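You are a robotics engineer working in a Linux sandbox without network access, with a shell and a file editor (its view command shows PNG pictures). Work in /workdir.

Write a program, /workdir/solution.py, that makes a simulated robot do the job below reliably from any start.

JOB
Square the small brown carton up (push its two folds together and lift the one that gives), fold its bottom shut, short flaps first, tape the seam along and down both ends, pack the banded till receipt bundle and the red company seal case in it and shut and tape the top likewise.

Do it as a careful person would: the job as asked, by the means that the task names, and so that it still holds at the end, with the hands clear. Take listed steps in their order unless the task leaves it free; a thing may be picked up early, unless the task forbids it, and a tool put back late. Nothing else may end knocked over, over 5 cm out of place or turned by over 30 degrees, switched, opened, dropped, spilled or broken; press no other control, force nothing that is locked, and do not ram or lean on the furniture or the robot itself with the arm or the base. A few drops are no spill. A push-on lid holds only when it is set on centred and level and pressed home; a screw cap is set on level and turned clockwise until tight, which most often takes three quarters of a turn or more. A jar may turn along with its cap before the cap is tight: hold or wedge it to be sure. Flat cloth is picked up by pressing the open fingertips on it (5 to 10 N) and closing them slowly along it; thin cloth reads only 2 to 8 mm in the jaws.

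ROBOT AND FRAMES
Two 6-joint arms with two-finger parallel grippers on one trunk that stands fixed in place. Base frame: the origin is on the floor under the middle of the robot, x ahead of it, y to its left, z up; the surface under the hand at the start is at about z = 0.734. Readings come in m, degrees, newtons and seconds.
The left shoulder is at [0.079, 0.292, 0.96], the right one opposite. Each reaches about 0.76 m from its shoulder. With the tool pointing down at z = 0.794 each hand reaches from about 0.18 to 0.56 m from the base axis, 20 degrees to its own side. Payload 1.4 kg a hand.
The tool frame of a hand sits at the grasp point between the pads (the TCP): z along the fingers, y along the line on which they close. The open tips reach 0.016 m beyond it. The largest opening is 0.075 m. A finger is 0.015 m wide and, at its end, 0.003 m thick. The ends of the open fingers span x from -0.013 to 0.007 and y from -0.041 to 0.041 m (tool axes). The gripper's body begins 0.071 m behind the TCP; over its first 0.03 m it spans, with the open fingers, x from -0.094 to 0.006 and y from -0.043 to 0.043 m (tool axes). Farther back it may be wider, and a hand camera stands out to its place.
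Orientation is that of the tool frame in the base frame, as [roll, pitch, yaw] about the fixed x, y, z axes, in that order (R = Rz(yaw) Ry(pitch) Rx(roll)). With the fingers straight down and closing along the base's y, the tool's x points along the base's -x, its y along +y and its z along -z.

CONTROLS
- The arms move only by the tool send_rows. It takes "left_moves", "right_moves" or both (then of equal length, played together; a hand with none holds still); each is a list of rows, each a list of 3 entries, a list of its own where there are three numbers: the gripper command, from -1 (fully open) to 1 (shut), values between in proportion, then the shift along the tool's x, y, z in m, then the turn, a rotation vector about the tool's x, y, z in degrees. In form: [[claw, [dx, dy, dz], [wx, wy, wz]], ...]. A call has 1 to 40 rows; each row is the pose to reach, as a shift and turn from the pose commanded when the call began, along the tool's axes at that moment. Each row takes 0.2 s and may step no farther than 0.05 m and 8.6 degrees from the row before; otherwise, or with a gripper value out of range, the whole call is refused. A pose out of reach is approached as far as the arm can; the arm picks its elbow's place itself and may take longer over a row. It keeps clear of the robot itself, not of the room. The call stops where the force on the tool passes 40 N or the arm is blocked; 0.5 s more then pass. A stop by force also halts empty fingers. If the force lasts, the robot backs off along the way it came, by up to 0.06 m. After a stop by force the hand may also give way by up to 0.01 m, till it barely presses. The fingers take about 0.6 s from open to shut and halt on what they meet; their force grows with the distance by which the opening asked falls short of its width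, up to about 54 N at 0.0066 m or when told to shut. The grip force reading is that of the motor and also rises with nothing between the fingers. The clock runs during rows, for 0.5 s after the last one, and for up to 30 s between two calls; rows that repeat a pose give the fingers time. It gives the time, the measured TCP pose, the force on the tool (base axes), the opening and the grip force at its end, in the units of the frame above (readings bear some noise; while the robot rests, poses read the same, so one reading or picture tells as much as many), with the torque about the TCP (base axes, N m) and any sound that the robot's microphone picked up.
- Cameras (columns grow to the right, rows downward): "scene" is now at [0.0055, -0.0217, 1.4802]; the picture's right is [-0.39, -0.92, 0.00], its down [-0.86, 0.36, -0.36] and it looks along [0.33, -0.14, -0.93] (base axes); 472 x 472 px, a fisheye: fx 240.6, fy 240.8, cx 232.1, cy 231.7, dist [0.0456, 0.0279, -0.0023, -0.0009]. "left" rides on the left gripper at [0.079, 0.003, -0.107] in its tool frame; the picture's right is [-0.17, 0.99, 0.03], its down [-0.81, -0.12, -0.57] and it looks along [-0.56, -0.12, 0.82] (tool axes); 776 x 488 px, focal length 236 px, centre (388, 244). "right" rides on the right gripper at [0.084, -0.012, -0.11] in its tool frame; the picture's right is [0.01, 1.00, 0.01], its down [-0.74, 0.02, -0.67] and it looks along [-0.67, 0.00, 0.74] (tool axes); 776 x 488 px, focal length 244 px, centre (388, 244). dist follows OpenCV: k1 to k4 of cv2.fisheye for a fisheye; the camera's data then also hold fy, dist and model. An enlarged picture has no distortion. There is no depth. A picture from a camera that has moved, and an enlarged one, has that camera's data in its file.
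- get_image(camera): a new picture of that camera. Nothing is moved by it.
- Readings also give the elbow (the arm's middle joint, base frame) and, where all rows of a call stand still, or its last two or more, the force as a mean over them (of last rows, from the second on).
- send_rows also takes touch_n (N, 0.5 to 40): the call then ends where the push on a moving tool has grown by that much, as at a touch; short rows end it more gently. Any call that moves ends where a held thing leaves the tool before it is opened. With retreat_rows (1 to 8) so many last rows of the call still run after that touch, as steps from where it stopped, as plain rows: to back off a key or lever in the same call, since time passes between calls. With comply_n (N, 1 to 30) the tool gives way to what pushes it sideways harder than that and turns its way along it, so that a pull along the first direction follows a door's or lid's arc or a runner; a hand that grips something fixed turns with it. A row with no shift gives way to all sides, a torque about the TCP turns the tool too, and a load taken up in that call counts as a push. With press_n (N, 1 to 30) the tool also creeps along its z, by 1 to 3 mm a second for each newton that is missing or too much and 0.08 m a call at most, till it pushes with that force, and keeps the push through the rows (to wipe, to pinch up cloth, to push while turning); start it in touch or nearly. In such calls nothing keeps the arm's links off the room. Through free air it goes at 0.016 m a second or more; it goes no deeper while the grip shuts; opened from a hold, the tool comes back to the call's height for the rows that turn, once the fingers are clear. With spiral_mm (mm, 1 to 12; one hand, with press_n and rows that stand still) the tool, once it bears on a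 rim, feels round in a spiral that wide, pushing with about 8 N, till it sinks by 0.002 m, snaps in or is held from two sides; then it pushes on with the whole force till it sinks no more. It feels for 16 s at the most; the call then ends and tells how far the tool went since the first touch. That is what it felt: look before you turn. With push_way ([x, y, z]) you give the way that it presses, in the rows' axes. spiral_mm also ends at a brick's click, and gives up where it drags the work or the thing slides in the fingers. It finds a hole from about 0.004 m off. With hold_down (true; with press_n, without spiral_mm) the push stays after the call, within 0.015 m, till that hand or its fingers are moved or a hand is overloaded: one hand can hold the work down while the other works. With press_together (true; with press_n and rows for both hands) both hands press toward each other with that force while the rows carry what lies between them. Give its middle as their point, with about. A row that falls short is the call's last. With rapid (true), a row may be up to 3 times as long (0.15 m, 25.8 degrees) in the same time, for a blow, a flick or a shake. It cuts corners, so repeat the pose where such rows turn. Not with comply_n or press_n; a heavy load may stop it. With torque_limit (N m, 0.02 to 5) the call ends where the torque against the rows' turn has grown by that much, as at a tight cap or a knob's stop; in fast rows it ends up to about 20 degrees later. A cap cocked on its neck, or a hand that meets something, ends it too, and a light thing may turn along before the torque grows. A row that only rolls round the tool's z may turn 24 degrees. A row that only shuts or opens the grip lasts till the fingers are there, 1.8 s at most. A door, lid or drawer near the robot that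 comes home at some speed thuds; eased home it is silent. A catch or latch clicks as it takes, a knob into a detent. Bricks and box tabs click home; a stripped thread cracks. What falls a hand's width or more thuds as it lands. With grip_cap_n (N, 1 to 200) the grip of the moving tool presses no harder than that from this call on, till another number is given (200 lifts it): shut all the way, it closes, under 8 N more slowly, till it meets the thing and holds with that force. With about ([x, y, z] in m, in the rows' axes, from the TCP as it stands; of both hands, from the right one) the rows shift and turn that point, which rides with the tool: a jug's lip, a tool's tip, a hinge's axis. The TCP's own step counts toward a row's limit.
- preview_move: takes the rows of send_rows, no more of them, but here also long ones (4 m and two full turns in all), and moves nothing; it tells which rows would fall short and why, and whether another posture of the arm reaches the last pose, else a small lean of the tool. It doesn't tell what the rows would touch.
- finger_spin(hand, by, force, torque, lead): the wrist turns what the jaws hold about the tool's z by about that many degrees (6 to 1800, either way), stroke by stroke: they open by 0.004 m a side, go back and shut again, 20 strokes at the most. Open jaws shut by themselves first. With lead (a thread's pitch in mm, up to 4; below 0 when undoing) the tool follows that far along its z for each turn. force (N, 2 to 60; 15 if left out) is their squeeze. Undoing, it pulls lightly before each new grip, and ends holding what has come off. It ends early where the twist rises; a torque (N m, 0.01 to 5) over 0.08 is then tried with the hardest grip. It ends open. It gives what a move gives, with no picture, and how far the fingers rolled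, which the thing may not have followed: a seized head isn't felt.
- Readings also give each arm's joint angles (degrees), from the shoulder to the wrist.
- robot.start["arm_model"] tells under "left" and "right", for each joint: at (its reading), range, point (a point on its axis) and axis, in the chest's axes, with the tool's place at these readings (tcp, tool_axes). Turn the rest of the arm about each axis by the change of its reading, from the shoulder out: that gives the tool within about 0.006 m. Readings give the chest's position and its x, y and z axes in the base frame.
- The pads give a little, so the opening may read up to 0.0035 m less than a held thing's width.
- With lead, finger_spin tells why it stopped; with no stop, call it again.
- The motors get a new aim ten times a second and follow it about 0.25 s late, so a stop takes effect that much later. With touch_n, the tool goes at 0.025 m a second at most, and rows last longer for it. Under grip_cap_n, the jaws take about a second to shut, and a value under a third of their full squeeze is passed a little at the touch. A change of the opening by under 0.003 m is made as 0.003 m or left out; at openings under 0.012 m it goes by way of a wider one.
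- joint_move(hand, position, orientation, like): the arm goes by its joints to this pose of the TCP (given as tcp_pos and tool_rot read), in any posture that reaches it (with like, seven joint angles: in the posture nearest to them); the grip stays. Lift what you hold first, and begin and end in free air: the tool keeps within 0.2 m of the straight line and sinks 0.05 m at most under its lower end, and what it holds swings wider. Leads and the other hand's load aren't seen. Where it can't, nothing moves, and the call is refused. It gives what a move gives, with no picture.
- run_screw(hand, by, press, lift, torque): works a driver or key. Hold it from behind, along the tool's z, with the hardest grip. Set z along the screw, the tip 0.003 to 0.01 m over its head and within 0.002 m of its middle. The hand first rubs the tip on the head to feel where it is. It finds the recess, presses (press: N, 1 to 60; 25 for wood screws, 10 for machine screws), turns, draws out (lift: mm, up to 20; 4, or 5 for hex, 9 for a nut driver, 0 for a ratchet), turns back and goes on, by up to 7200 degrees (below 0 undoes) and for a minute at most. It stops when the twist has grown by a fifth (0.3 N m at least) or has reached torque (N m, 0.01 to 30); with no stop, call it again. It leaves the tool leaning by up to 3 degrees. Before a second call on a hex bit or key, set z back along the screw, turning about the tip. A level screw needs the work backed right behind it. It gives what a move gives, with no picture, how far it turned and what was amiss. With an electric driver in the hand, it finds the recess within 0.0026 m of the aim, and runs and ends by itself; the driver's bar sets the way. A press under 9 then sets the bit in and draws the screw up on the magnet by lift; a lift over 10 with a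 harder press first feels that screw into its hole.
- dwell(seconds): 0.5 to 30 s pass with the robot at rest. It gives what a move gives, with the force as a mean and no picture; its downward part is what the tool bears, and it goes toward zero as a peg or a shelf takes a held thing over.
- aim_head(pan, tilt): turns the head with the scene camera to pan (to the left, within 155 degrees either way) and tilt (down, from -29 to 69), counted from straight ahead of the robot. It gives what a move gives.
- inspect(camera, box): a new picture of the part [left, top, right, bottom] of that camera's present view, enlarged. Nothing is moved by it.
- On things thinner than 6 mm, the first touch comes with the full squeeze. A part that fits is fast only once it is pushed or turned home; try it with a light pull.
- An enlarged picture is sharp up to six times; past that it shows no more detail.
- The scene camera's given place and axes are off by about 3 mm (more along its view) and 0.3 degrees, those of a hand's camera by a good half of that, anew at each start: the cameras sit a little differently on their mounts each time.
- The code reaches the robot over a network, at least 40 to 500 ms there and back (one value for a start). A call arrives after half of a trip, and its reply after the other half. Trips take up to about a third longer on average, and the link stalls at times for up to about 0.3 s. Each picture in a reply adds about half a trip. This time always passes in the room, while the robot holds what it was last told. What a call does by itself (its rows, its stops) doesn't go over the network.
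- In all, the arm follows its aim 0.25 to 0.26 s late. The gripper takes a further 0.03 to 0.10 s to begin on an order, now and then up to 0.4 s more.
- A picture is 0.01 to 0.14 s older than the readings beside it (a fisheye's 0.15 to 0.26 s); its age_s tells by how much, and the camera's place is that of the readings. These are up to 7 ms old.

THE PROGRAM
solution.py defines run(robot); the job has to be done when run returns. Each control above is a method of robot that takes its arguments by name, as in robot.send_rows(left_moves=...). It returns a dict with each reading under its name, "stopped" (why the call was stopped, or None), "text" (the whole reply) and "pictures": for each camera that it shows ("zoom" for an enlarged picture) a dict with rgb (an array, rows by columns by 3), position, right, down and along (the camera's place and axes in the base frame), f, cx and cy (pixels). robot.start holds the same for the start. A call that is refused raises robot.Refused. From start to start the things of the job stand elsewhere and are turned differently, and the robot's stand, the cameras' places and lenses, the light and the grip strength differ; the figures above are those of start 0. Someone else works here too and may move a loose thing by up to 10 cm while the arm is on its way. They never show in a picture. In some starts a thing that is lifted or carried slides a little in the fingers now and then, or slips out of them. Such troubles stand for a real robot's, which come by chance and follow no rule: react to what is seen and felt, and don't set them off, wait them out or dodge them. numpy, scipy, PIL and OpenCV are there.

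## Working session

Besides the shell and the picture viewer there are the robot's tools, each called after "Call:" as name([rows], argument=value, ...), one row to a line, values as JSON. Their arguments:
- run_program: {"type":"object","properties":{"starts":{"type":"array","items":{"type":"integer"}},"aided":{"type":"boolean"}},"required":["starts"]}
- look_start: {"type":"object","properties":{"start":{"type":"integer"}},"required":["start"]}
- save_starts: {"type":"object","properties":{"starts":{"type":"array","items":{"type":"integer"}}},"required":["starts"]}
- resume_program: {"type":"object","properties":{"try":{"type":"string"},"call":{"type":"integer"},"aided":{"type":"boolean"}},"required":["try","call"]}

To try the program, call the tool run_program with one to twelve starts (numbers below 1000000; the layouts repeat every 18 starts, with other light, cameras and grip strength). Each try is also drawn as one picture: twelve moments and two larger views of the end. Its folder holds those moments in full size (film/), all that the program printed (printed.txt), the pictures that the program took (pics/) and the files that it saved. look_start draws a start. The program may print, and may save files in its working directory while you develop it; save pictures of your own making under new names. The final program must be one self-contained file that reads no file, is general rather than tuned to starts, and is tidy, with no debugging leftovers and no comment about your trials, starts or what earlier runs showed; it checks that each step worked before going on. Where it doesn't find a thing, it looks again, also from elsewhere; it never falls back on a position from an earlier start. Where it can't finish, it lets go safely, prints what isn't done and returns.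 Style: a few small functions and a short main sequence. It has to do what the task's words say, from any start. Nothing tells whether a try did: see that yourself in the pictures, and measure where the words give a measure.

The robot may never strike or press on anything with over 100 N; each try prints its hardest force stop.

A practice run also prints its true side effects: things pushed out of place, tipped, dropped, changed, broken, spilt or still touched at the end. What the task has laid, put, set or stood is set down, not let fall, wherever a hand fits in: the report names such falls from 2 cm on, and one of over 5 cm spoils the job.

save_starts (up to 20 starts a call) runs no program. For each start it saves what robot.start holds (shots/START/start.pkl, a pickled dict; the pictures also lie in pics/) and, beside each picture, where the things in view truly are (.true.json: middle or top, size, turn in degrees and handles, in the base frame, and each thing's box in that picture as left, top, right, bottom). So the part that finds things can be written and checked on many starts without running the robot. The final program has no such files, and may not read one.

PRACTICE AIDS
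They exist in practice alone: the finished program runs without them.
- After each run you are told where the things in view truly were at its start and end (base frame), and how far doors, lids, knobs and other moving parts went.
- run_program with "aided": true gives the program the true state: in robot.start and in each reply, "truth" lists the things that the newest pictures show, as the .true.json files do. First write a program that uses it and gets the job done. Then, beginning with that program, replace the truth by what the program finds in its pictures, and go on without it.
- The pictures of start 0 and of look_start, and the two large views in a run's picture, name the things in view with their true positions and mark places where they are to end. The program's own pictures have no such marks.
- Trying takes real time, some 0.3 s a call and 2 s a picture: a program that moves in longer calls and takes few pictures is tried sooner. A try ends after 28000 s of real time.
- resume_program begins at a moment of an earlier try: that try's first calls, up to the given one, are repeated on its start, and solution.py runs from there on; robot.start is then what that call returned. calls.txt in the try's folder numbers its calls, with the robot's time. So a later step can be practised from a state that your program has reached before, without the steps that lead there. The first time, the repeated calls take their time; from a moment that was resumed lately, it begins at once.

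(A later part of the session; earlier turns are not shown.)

View /tmp/m.png

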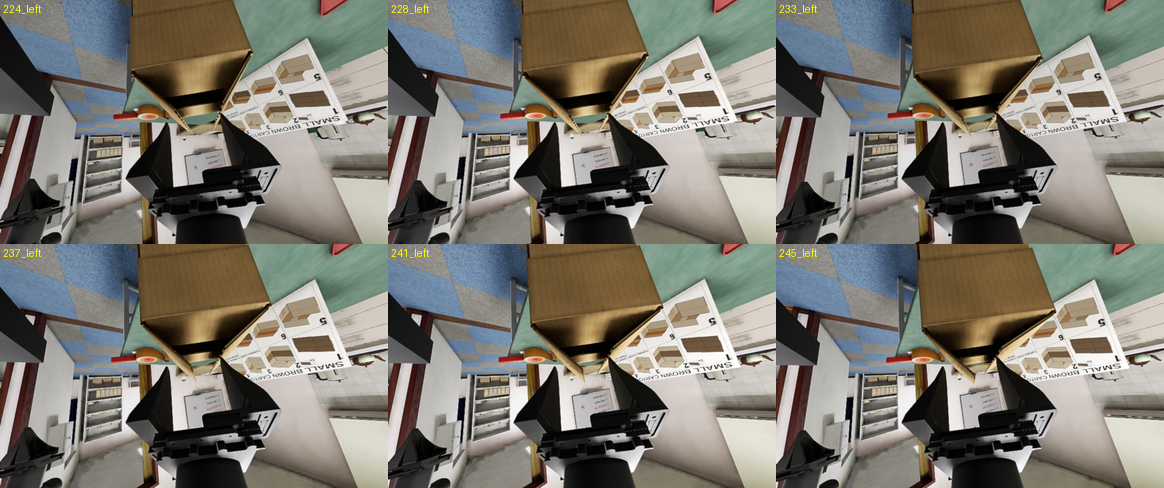

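```bash
cd /workdir && ls && ls dev tools && wc -l dev/*.py
```

```text
b.sh
dev
e.sh
l.sh
log.txt
pics
runs
shots
solution.py
start0
tools
z.sh
dev:
all.py
base.py
c1.py
c2.py
dbg.py
dbg2.py
dbg3.py
e1.py
e10.py
e11.py
e12.py
e13.py
e14.py
e15.py
e16.py
e17.py
e18.py
e19.py
e2.py
e20.py
e3.py
e4.py
e5.py
e6.py
e7.py
e8.py
e9.py
eye.py
eye_old.py
geo.py
geo_old.py
gunlib.py
job.py
moves.py
plan.py
t1.py

tools:
appr.py
cal.py
cal2.py
cal3.py
cal4.py
cal5.py
cal6.py
cal7.py
cal8.py
cal9.py
cols.py
dry.py
dry2.py
dry3.py
easemap.py
easemap2.py
flexfit.py
gunsearch.py
kfit.py
layouts.py
mont.py
ortho.py
pnp_flat.py
shape.py
sub.py
t1.py
t2.py
tplan.py
ts.py
turnsearch.py
     1 dev/all.py
   247 dev/base.py
    18 dev/c1.py
    15 dev/c2.py
    63 dev/dbg.py
    26 dev/dbg2.py
    75 dev/dbg3.py
    15 dev/e1.py
    25 dev/e10.py
    33 dev/e11.py
    36 dev/e12.py
    28 dev/e13.py
    29 dev/e14.py
    21 dev/e15.py
    28 dev/e16.py
    23 dev/e17.py
    18 dev/e18.py
    22 dev/e19.py
    41 dev/e2.py
    27 dev/e20.py
    24 dev/e3.py
    30 dev/e4.py
    29 dev/e5.py
    25 dev/e6.py
    19 dev/e7.py
    27 dev/e8.py
    29 dev/e9.py
   392 dev/eye.py
   264 dev/eye_old.py
   262 dev/geo.py
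   220 dev/geo_old.py
    11 dev/gunlib.py
   239 dev/job.py
   273 dev/moves.py
   102 dev/plan.py
     6 dev/t1.py
  2743 total
```

```bash
cd /workdir && cat dev/geo.py
```

```text
"""Erects a flat carton, tapes its bottom, packs two things into it and tapes its top."""
import re
from collections import namedtuple
from contextlib import suppress
from itertools import chain, combinations, pairwise, product

import cv2
import numpy as np
from scipy.spatial.transform import Rotation

X, Y, Z = np.eye(3)
SIDES = ('left', 'right')
WIDE, TIP = 0.075, 0.016


class Trouble(Exception):
    """A step has not worked."""


# ---------------------------------------------------------------- poses

def unit(v):
    return np.asarray(v, float) / np.linalg.norm(v)


def rot(axis, deg):
    return cv2.Rodrigues(unit(axis) * np.radians(deg))[0]


def rotvec(R):
    return np.degrees(Rotation.from_matrix(R).as_rotvec())


def pose(p=(0, 0, 0), R=np.eye(3)):
    T = np.eye(4)
    T[:3, :3], T[:3, 3] = R, p
    return T


def nudge(d):
    """The pose of a shift in mm and a turn in degrees."""
    return pose(np.divide(d[:3], 1000), cv2.Rodrigues(np.radians(d[3:]))[0])


def axes(z, x):
    z = unit(z)
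    x = unit(x - z * np.dot(x, z))
    return np.column_stack([x, np.cross(z, x), z])


def inv(T):
    return pose(-T[:3, :3].T @ T[:3, 3], T[:3, :3].T)


def at(T, p):
    return np.asarray(p, float) @ T[:3, :3].T + T[:3, 3]


def shifted(T, d):
    return pose(T[:3, 3] + d, T[:3, :3])


def above(T, height):
    return shifted(T, Z * height)


def backed(T, distance):
    return T @ pose(-Z * distance)


def blend(A, B, t):
    turn = np.radians(rotvec(A[:3, :3].T @ B[:3, :3]))
    return pose(A[:3, 3] + t * (B[:3, 3] - A[:3, 3]), A[:3, :3] @ cv2.Rodrigues(t * turn)[0])


def gap(A, B):
    return np.linalg.norm(A[:3, 3] - B[:3, 3]), np.linalg.norm(rotvec(A[:3, :3].T @ B[:3, :3]))


def span(left, right):
    """The distance between the fingertips of the two hands."""
    return gap(backed(left, -TIP), backed(right, -TIP))[0]


def hand(point, away, pitch=0, lean=0):
    """The fingertips on a point, the camera opposite to `away`: pitched toward that way, then leaned about it."""
    R = rot(away, lean) @ rot(np.cross(away, Z), pitch) @ axes(-Z, -away)
    return pose(point - R[:, 2] * TIP, R)


# ---------------------------------------------------------------- arms

BASE = {'left': np.array([0.06, 0.3, 0.96]), 'right': np.array([0.06, -0.3, 0.96])}
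LIMITS = np.array([[-148, 148], [-88, 118], [2, 175], [-88, 88], [-88, 88], [-118, 118]], float)
UPPER, FORE, BEND, WRIST, HAND = 0.264, 0.2523, 13.76, 0.074, np.array([0.0445, 0, 0.166])
STIFFNESS = np.array([80, 80, 80, 10, 10, 10])
LAG, SAG, PLAY = np.array([0.62, 1.37, 0.98, 0.7, 1.0, 0.75]), np.array([0, 0.15, 0.15, 0.25, 0, 0]), 0.19
PARKED = {'left': np.array([60, -10, 100, 80, 0, 0.]), 'right': np.array([-70, -10, 100, 80, 0, 0.])}


def joints(side, T):
    """Joint angles (pan, shoulder, elbow, pitch, yaw, roll) and the stretch, 1 at the end of the reach."""
    R = T[:3, :3]
    w = T[:3, 3] - R @ HAND - BASE[side]
    pan = np.arctan2(w[1], w[0])
    out, across = np.array([np.cos(pan), np.sin(pan), 0]), np.array([-np.sin(pan), np.cos(pan), 0])
    pitch, yaw = np.arctan2(R[:, 2] @ out, R[2, 2]) % (2 * np.pi), np.arcsin(np.clip(R[:, 2] @ across, -1, 1))
    unrolled = out * np.cos(pitch) - Z * np.sin(pitch)
    roll = np.arctan2(-unrolled @ R[:, 1], unrolled @ R[:, 0])
    r, h = w @ out - 0.02 - WRIST * np.sin(pitch), w[2] - WRIST * np.cos(pitch)
    elbow = np.arccos(np.clip((r * r + h * h - UPPER ** 2 - FORE ** 2) / (2 * UPPER * FORE), -1, 1))
    shoulder = np.arctan2(r, h) - np.arctan2(FORE * np.sin(elbow), UPPER + FORE * np.cos(elbow))
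    q = np.degrees([pan, shoulder, elbow, pitch - shoulder - elbow, yaw, roll]) + [0, 0, BEND, -BEND, 0, 0]
    return q, np.hypot(r, h) / (UPPER + FORE)


def tool(side, q):
    """The pose of the tool at these joint angles."""
    slopes = np.radians([q[1], q[1] + q[2] - BEND, q[1] + q[2] + q[3]])
    lengths, pan = np.array([UPPER, FORE, WRIST]), rot(Z, q[0])
    R = pan @ rot(Y, q[1] + q[2] + q[3]) @ rot(X, -q[4]) @ rot(Z, q[5])
    return pose(BASE[side] + pan @ [0.02 + lengths @ np.sin(slopes), 0, lengths @ np.cos(slopes)] + R @ HAND, R)


def margin(side, T):
    """Degrees left to the nearest joint limit, or their like to the robot's own body; below 0 out of reach."""
    q, stretch = joints(side, T)
    beyond = np.maximum(abs(at(T, [[0, 0, 0], [0.084, 0, -0.122], -HAND])) - [0.14, 0.38, 0.9], 0)
    body = (np.linalg.norm(beyond, axis=1) - [0.04, 0.035, 0.065]).min()
    return min((q - LIMITS[:, 0]).min(), (LIMITS[:, 1] - q).min(), (0.975 - stretch) * 250, body * 400)


def levers(side, q, point):
    """How a point of the tool moves with each joint, in metres a radian."""
    return (np.array([at(tool(side, q + d), point) for d in np.eye(6)]) - at(tool(side, q), point)) / np.radians(1)


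def loaded(side, T, force, point=(0, 0, TIP)):
    """The pose to ask for, so that the soft arm stands at T while this point of the tool pushes with the force."""
    q, stretch = joints(side, T)
    if stretch >= 1 or not np.any(force):
        return T
    return tool(side, q + np.degrees(levers(side, q, point) @ force / STIFFNESS))


def ease(side, way):
    return min(margin(side, T) for T in way)


def easiest_of(side, choices, way):
    """The first choice whose way lies well within reach, else the best."""
    tried = []
    for choice in choices:
        tried.append((ease(side, way(choice)), choice))
        if tried[-1][0] > 10:
            break
    return max(tried, key=lambda t: t[0])[1]


def easiest(side, ways):
    return easiest_of(side, ways, list)


class Rig:
    """Both arms. Poses are true ones: the joints' errors and their friction are made up for."""

    def __init__(self, robot):
        self.robot, self.last = robot, robot.dwell(seconds=0.5)
        self.error = {s: np.zeros(9) for s in SIDES}
        self.lead = {s: np.zeros(6) for s in SIDES}
        self.jaws = {s: WIDE for s in SIDES}
        self.sent, self.goal = {}, {}
        for side in SIDES:
            self.restart(side)

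    def reading(self, side):
        R = Rotation.from_euler('xyz', self.last[side + '_tool_rot'], degrees=True).as_matrix()
        return pose(self.last[side + '_tcp_pos'], R)

    def angles(self, side):
        """The joint angles with the gears' play, which the hand's weight or the last move has taken up."""
        q = joints(side, self.reading(side))[0]
        wrist = np.tanh(levers(side, q, [-0.035, 0, -0.105])[3:, 2] / 0.012)
        return q - PLAY * np.r_[self.lead[side][0] / LAG[0], 0, 0, wrist]

    def where(self, side, angles=None):
        angles = self.angles(side) if angles is None else angles
        return shifted(tool(side, angles + self.error[side][:6]), self.error[side][6:])

    def opening(self, side):
        return self.last[side + '_opening']

    def restart(self, side):
        """Makes the commanded pose a known one."""
        self.sent[side] = self.reading(side)
        with suppress(self.robot.Refused):
            self.last = self.robot.joint_move(hand=side, position=self.last[side + '_tcp_pos'],
                                              orientation=self.last[side + '_tool_rot'])
        self.goal[side], self.lead[side] = self.where(side), np.zeros(6)

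    def row(self, side, T):
        old, new = (joints(side, shifted(U, -self.error[side][6:]))[0] for U in (self.goal[side], T))
        self.goal[side], self.lead[side] = T, np.clip(self.lead[side] + 3 * (new - old), -LAG, LAG)
        return tool(side, np.clip(new - self.error[side][:6] + self.lead[side] - SAG, *(LIMITS + [0.5, -0.5]).T))

    def send(self, aims):
        steps = {s: [inv(self.sent[s]) @ aim[s] for aim in aims] for s in aims[0]}
        rows = {s + '_moves': [[1 - 2 * self.jaws[s] / WIDE, D[:3, 3].tolist(), rotvec(D[:3, :3]).tolist()]
                               for D in steps[s]] for s in steps}
        try:
            self.last = self.robot.send_rows(**rows)
        except self.robot.Refused as refusal:
            self.last = dict(self.last, stopped=str(refusal))
        self.sent.update(aims[-1])
        short = [float(distance) for distance in re.findall(r'short by (\S+) m', self.last['text'])]
        trouble = self.last['stopped'] or max(short, default=0) > 0.015 and 'an arm falls short'
        if trouble or short:
            note('short', self.last['text'])
            for side in steps:
                self.restart(side)
        if trouble:
            raise Trouble(trouble)

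    def move(self, left=None, right=None, speed=0.15, spin=30):
        """Takes one hand or both through poses; lists of equal length are played together."""
        ways = {s: list(np.reshape(w, (-1, 4, 4))) for s, w in zip(SIDES, (left, right)) if w is not None}
        if min(ease(s, w) for s, w in ways.items()) < -6:
            raise Trouble('a place is out of reach')
        ways = {s: [self.goal[s], *w, w[-1]] for s, w in ways.items()}
        aims = [{s: self.sent[s] for s in ways}]
        for i in range(min(map(len, ways.values())) - 1):
            count = int(np.max([np.divide(gap(*w[i:i + 2]), (speed / 5, spin / 5)) for w in ways.values()])) + 1
            for t in np.arange(1, count + 1) / count:
                old, new = aims[-1], {s: self.row(s, blend(*w[i:i + 2], t)) for s, w in ways.items()}
                parts = int(np.max([np.divide(gap(old[s], new[s]), (0.049, 8.4)) for s in ways])) + 1
                aims += [{s: blend(old[s], new[s], (k + 1) / parts) for s in ways} for k in range(parts)]
        for first in range(1, len(aims), 40):
            self.send(aims[first:first + 40])

    def swing(self, left=None, right=None):
        """Takes one hand or both to a pose by the joints."""
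        ends = {s: (joints(s, self.goal[s])[0], joints(s, T)[0]) for s, T in zip(SIDES, (left, right)) if T is not None}
        self.move(**{s: [tool(s, q) for q in np.linspace(*ends[s], 9)[1:]] for s in ends}, speed=0.22, spin=40)

    def grip(self, **widths):
        """Sets the jaws. Letting a thing go may end the call early, so it is then sent again."""
        self.jaws.update(widths)
        for _ in range(2):
            with suppress(Trouble):
                return self.send([{s: self.sent[s] for s in widths}] * 3)

    def take(self, **widths):
        self.grip(**dict.fromkeys(widths, 0))
        self.check_hold(**widths)

    def check_hold(self, **widths):
        for side, width in widths.items():
            if not max(width - 0.009, 0.0005) < self.opening(side) < width + 0.008:
                raise Trouble(f'the {side} hand does not hold what it should')

    def park(self, *sides):
        self.swing(**{s: tool(s, PARKED[s]) for s in sides or SIDES})
```

```bash
cd /workdir && cat dev/moves.py
```

```text
# ---------------------------------------------------------------- moves on the carton

PITCHES = (20, 30, 40, 50, 60)


def hovering(way, height):
    return [above(way[0], height), *way, above(way[-1], height)]


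def slide(job, carton, place):
    """Drags, under the fingertips, that end of the flat carton which is the farther from its place."""
    ends = ([at(ground(state), [along, 0, 2 * CARD]) for state in (carton, place)] for along in (0.12, -0.12))
    start, end = max(ends, key=lambda pair: np.linalg.norm(pair[1] - pair[0]))
    away, push = unit((start - BASE['right']) * [1, 1, 0]), 2.5 * unit(end - start) - 5 * Z
    before, first, last, after = easiest('right', (hovering([hand(start, away, pitch), hand(end, away, pitch)], 0.08)
                                                   for pitch in (0, 10, 20)))
    job.jaws['right'] = 0.01
    job.approach(carton, right=before)
    job.move(right=[first, loaded('right', first, -5 * Z), loaded('right', last, push), last, after], speed=0.07)


def at_fold(side, carton, pitch, skew=0, force=0, weight=0, out=0, up=0):
    """The fingertips against the fold on their own side of the lying carton."""
    G, diagonal = ground(carton), X * LONG + rot(Y, -skew) @ X * SHORT
    fold, push = X * (skew / 2400 - (LONG + SHORT) / 2), unit(diagonal) * force
    out += 0.006 * np.sin(np.radians(pitch))
    if side == 'left':
        T, push = hand(fold + [-out - 0.002, 0, 0.003 + up], Y, pitch, -np.interp(skew, [30, 110], [35, 52])), push * X
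    else:
        T, push = hand(fold + diagonal + [out + 0.0035, 0, 0.005 + up], Y, pitch, 52), -push
    return loaded(side, G @ T, G[:3, :3] @ push - Z * weight)


def square(job, carton):
    """Pushes the folds together and lifts the right one, past square, since the card springs back."""
    def poses(side, pitch, stations):
        return [at_fold(side, carton, pitch, *station) for station in stations]

    def hands(*stations):
        return [poses(side, pitches[side], stations) for side in SIDES]

    first, last = (0, 0, 0, 0.015, 0.08), (55, 0, 0, 0.03, 0.06)
    pitches = {s: easiest_of(s, range(0, 31, 5), lambda p: poses(s, p, [first, (20, 16), [120], last])) for s in SIDES}
    job.jaws.update(left=0, right=0.005)
    job.approach(carton, *(way[0] for way in hands(first)))
    job.move(*hands((0, 0, 0, 0.015, 0.01)), speed=0.1)
    job.move(*hands((0, 0, 2, 0.015), (0, 0, 2), (0, 11, 2)), speed=0.04)
    for force in range(13, 23, 2):
        job.move(*hands((20, force, 1)), speed=0.04)
        if span(*map(job.where, SIDES)) < 0.352:
            break
    else:
        job.move(*hands((5, 6), [0], (0, 0, 0, 0.015)), speed=0.04)
        raise Trouble('the carton does not give')
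    job.move(*hands(*((a, np.interp(a, [36, 60], [10, 6]), 1) for a in range(36, 121, 12))), speed=0.05)
    job.move(*hands((95, 2), [70], (55, 0, 0, 0.02), last), speed=0.07)


def on_flap(carton, flap, angle, pitch, along=0, reach=0.055):
    """A hand with the flap between its fingertips."""
    return hinge(carton, flap) @ pose(R=rot(X, INWARD[flap] * angle)) @ hand([along, 0, reach], X, pitch)


def stand_up(job, carton, place):
    """Takes the lying carton by its uppermost near flap and stands it up at its place."""
    def way(pitch):
        poses = [on_flap(between(carton, place, t), BACK, 18 * t - 30, pitch, reach=0.048) for t in np.linspace(0.1, 1, 7)]
        before, first = (pose(on_flap(carton, BACK, carton.back, pitch, reach=reach)[:3, 3], poses[0][:3, :3])
                         for reach in (0.085, 0.048))
        return [above(before, 0.07), before, first, *(above(T, 0.01) for T in poses), poses[-1]]

    poses = easiest('left', map(way, PITCHES[1:]))
    job.jaws['left'] = WIDE
    job.approach(carton, left=poses[0])
    job.move(left=poses[1:3], speed=0.08)
    job.jaws['left'] = 0
    job.move(left=poses[3], speed=0.06)
    job.take(left=CARD)
    job.move(left=poses[4:], speed=0.08)
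    job.grip(left=0.04)
    job.move(left=above(poses[-1], 0.08))


def true_up(job, carton, place):
    """Twists the standing carton by two flaps well past square, so that it comes back to square at its place."""
    def way(flap, along, pitch):
        return hovering([on_flap(state, flap, carton[6 + flap], pitch, along) for state in states], 0.07)

    twisted = place._replace(yaw=place.yaw - 35, skew=142)
    states = [between(*ends, t) for ends in pairwise((carton, twisted, place, twisted, place)) for t in np.linspace(0, 1, 5)]
    left = easiest('left', (way(BACK, -0.04, pitch) for pitch in PITCHES))
    right = easiest('right', (way(RIGHT, 0, pitch) for pitch in PITCHES))
    job.jaws.update(left=0.05, right=0.05)
    job.approach(carton, left[0], right[0])
    job.move(left[1], right[1], speed=0.08)
    job.take(left=CARD, right=CARD)
    job.move(left[2:-1], right[2:-1], speed=0.08, spin=20)
    job.grip(left=0.04, right=0.04)
    job.move(left[-1], right[-1])


def crease(job, carton, place, flap):
    """Takes a flap, draws the carton to its place and leans the flap inward, which breaks its crease."""
    side, first, there = SIDES[flap % 2], carton[6 + flap], placed(carton, place)
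    stations = [(carton, first, 0.125), (carton, first, 0.055), *((there, a, 0.055) for a in (first, 15, 30, 46, 33, 20)),
                (there, 20, 0.11), (there, 0, 0.125)]
    way = easiest(side, ([on_flap(state, flap, angle, pitch, -0.02, reach) for state, angle, reach in stations]
                         for pitch in PITCHES))
    job.jaws[side] = 0.05
    job.approach(carton, **{side: way[0]})
    job.move(**{side: way[1]}, speed=0.08)
    job.take(**{side: CARD})
    job.move(**{side: way[2:-2]}, speed=0.08, spin=20)
    job.grip(**{side: 0.035})
    job.move(**{side: way[-2:]})


def against_flap(side, carton, flap, angle, force=0, up=0):
    """The shut fingertips on the outer face of a flap. Deep in the carton the hand has to be nearly upright."""
    H, R = hinge(carton, flap), rot(X, INWARD[flap] * angle)
    inward, reach = -INWARD[flap] * R[:, 1], np.interp(angle, [50, 150], [0.06, 0.035])
    point = R[:, 2] * reach - inward * 0.003 + [-0.022, 0, up]
    lean = INWARD[flap] * np.interp(angle, [20, 90, 160], [-45, -25, -4])
    T, = easiest(side, ([H @ hand(point, X, pitch, lean)] for pitch in range(6, 7 if angle > 100 else 61, 4)))
    return loaded(side, T, H[:3, :3] @ inward * force)


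def fold(job, carton, flaps, angle):
    """Pushes two facing flaps in at once, so that the two pushes cancel."""
    def hands(*how):
        return [against_flap(side, carton, flap, *how) for side, flap in zip(SIDES, flaps)]

    job.jaws.update(left=0, right=0)
    job.approach(carton, *hands(-10, 0, 0.07))
    job.move(*zip(hands(-10), hands(15)), speed=0.1)
    job.move(*zip(*(hands(a, np.interp(a, [30, 130, 165], [3, 5, 8])) for a in np.linspace(30, angle, 9))), speed=0.05)
    note('tips', job, hands(angle), carton)
    left_over = abs(span(*map(job.where, SIDES)) - span(*hands(angle)))
    job.move(*zip(*(hands(a) for a in np.linspace(angle, 30, 6)), hands(10, 0, 0.07)), speed=0.1)
    if left_over > 0.015:
        raise Trouble('the flaps have not gone all the way')


def at_corner(side, carton, pitch, force=0, out=0, up=0):
    """An open hand with the pad of its lower finger on the carton's end, near an upper corner."""
    M, sign = middle(carton), -1 if side == 'left' else 1
    R, pad = rot(Z, carton.yaw) @ rot(X, pitch) @ hand(0, Y, 0, sign * 33)[:3, :3], np.array([0, -sign * WIDE / 2, TIP])
    T = pose(at(M, [sign * (0.107 + out), -0.055, 0.033]) + Z * up - R @ pad, R)
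    return loaded(side, T, (0.12 * Z - sign * M[:3, 0]) * force, pad)


def lay_down(job, carton, place):
    """Takes the standing carton between two pads and lays it over, away from the robot."""
    def poses(side, pitch, stations):
        return [at_corner(side, between(carton, place, min(1, 1.3 * t))._replace(tip=-90 * t), pitch, *how)
                for t, *how in stations]

    def hands(*stations):
        return [poses(side, pitches[side], stations) for side in SIDES]

    first, last = (0, 0, 0.02, 0.05), (1, 0, 0.03, 0.05)
    pitches = {side: easiest_of(side, (20, 30, 40), lambda p: poses(side, p, [first, [0.6], [1], last])) for side in SIDES}
    job.jaws.update(left=WIDE, right=WIDE)
    job.approach(carton, *(way[0] for way in hands(first)))
    job.move(*hands((0, 0, 0.02), [0], (0, 4)), speed=0.05)
    job.move(*hands(*((t, 4, 0, 0.012 * (t < 0.8)) for t in np.linspace(0, 1, 10))), speed=0.05)
    job.move(*hands([1], (1, 0, 0.025), last), speed=0.07)


# ---------------------------------------------------------------- moves with the gun and the goods

HANDLE, GUN_WEIGHT, GUN_MIDDLE = 0.022, 3.7, np.array([0.02, 0, 0.025])
BRACKET = np.array([0.07, 0, -0.118])
WORK_GRIP = pose([-0.05, -0.018, 0.028], axes(rot(Y, -25) @ -Z, X))
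CARRY_GRIP = WORK_GRIP @ pose(R=rot(Z, 180))


def with_gun(G, grip, push=(0, 0, 0)):
    """The pose to ask for, so that the gun hangs at G and its roller pushes with that force."""
    T = loaded('right', G @ grip, Z * GUN_WEIGHT, at(inv(grip), GUN_MIDDLE))
    return loaded('right', T, push, at(inv(grip), ROLLER))


def lift_gun(job, gun, grip):
    job.jaws['right'] = 0.06
    job.approach(gun, right=above(ground(gun) @ grip, 0.08))
    job.move(right=ground(gun) @ grip, speed=0.08)
    job.take(right=HANDLE)
    job.move(right=[with_gun(above(ground(gun), height), grip) for height in (0, 0.04)], speed=0.06)


def set_gun(job, gun, grip):
    job.check_hold(right=HANDLE)
    job.swing(right=with_gun(above(ground(gun), 0.04), grip))
    job.move(right=[with_gun(ground(gun), grip), ground(gun) @ grip], speed=0.05)
    job.grip(right=0.06)
    job.move(right=above(ground(gun) @ grip, 0.08))


def on_seam(carton, along, up, slope, push=(0, 0, 0), grip=WORK_GRIP):
    """The gun with its roller in the plane of the seam, its handle rising by the slope."""
    M = middle(carton)
    G = M @ pose([along, 0, TOP + up], axes(-Y, rot(Y, slope) @ X)) @ pose(-ROLLER)
    return with_gun(G, grip, M[:3, :3] @ push)


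def tape(job, carton):
    """Rolls tape up one end, along the seam and down the other end, and cuts it; the left hand holds the flaps down."""
    def roll(*stations, push=(0, 0, 0), speed=0.03):
        job.move(right=[on_seam(carton, *station, push) for station in stations], speed=speed)

    beside = middle(carton) @ hand([-0.04, 0.058, TOP], rot(Z, -50) @ X, 60)
    before, across, _ = easiest('left', (hovering([middle(carton) @ hand([-0.06, 0, TOP], X, pitch)], 0.09)
                                         for pitch in PITCHES[1:]))
    job.jaws['left'] = WIDE
    ready = on_seam(carton, 0.15, 0.03, 75)
    aside = tool('right', joints('right', ready)[0] - [30, 0, 0, 0, 0, 0])
    job.swing(right=aside)
    try:
        job.approach(carton, before, ready)
        job.move(left=[across, loaded('left', across, -16 * Z)], speed=0.05)
        roll((0.145, -0.052, 92), (0.119, -0.052, 92), speed=0.06)
        roll((0.119, -0.052, 92), (0.119, -0.014, 92), push=-4.5 * X)
        roll((0.122, -0.01, 92), (0.122, 0.016, 92), (0.105, 0.016, 90), speed=0.06)
        roll((0.105, 0.01, 90), (0.06, 0.01, 88), push=-5 * Z)
        job.move(left=above(across, 0.02))
        job.jaws['left'] = 0.012
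        job.move(left=[above(beside, 0.03), beside, loaded('left', beside, -16 * Z)], speed=0.06)
        roll((0, 0.01, 72), (-0.1, 0.01, 42), push=-5 * Z)
        roll((-0.105, 0.016, 38), (-0.128, 0.014, 30), (-0.128, -0.012, 30), (-0.119, -0.012, 32), speed=0.06)
        roll((-0.119, -0.012, 32), (-0.119, -0.032, 34), (-0.119, -0.05, 39), push=4.5 * X)
        roll((-0.119, -0.05, 60), push=3 * X)
        roll((-0.135, -0.045, 60), speed=0.1)
    finally:
        roller = at(job.where('right') @ inv(WORK_GRIP), ROLLER)
        job.move(right=[above(job.goal['right'], middle(carton)[2, 3] + TOP + 0.045 - roller[2]), ready], speed=0.1)
        job.move(left=[job.where('left'), backed(job.where('left'), 0.02), above(beside, 0.09)], speed=0.08)
        job.swing(right=aside)


def pack(job, item, carton, floor):
    """Sets a thing into the carton, across its middle. It is held near one end, so that the hand fits in."""
    depth = 0.016

    def grip(turn, pitch, lean):
        sink = depth + item.width / 4 * np.tan(np.radians(abs(lean)))
        return ground(item) @ pose(R=rot(Z, turn)) @ hand([-0.028, 0, item.height - sink], X, pitch, lean)

    def inside(lean):
        lying = pose(Z * (floor + item.height / 2 + item.width / 2 * np.sin(np.radians(lean))), rot(Y, -lean))
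        T = lying @ hand([0, -0.031, item.height / 2 - depth], Y, -10)
        return ground(carton) @ above(T, max(0, 0.183 - at(T, BRACKET)[2]))

    tilts = sorted(product((-10, 0, 10, 20, 30), range(-24, 25, 8)), key=lambda t: t[0] + 2 * abs(t[1]))
    picks = (grip(turn, *tilt) for tilt in tilts for turn in (0, 180))
    hover, pick, lifted = easiest('left', ([above(T, 0.1), T, backed(T, 0.2)] for T in picks))
    over, place = easiest('left', ([backed(T, 0.2), T] for T in map(inside, range(0, 29, 4))))
    job.jaws['left'] = min(WIDE, item.width + 0.028)
    job.approach(item, left=hover)
    job.move(left=pick, speed=0.06)
    job.take(left=item.width)
    job.move(left=lifted, speed=0.1)
    try:
        job.approach(carton, left=over)
    except Trouble:
        job.check_hold(left=item.width)
        job.move(left=[lifted, pick], speed=0.08)
        raise
    job.check_hold(left=item.width)
    job.move(left=place, speed=0.06)
    job.grip(left=item.width + 0.012)
    job.move(left=over, speed=0.1)
```

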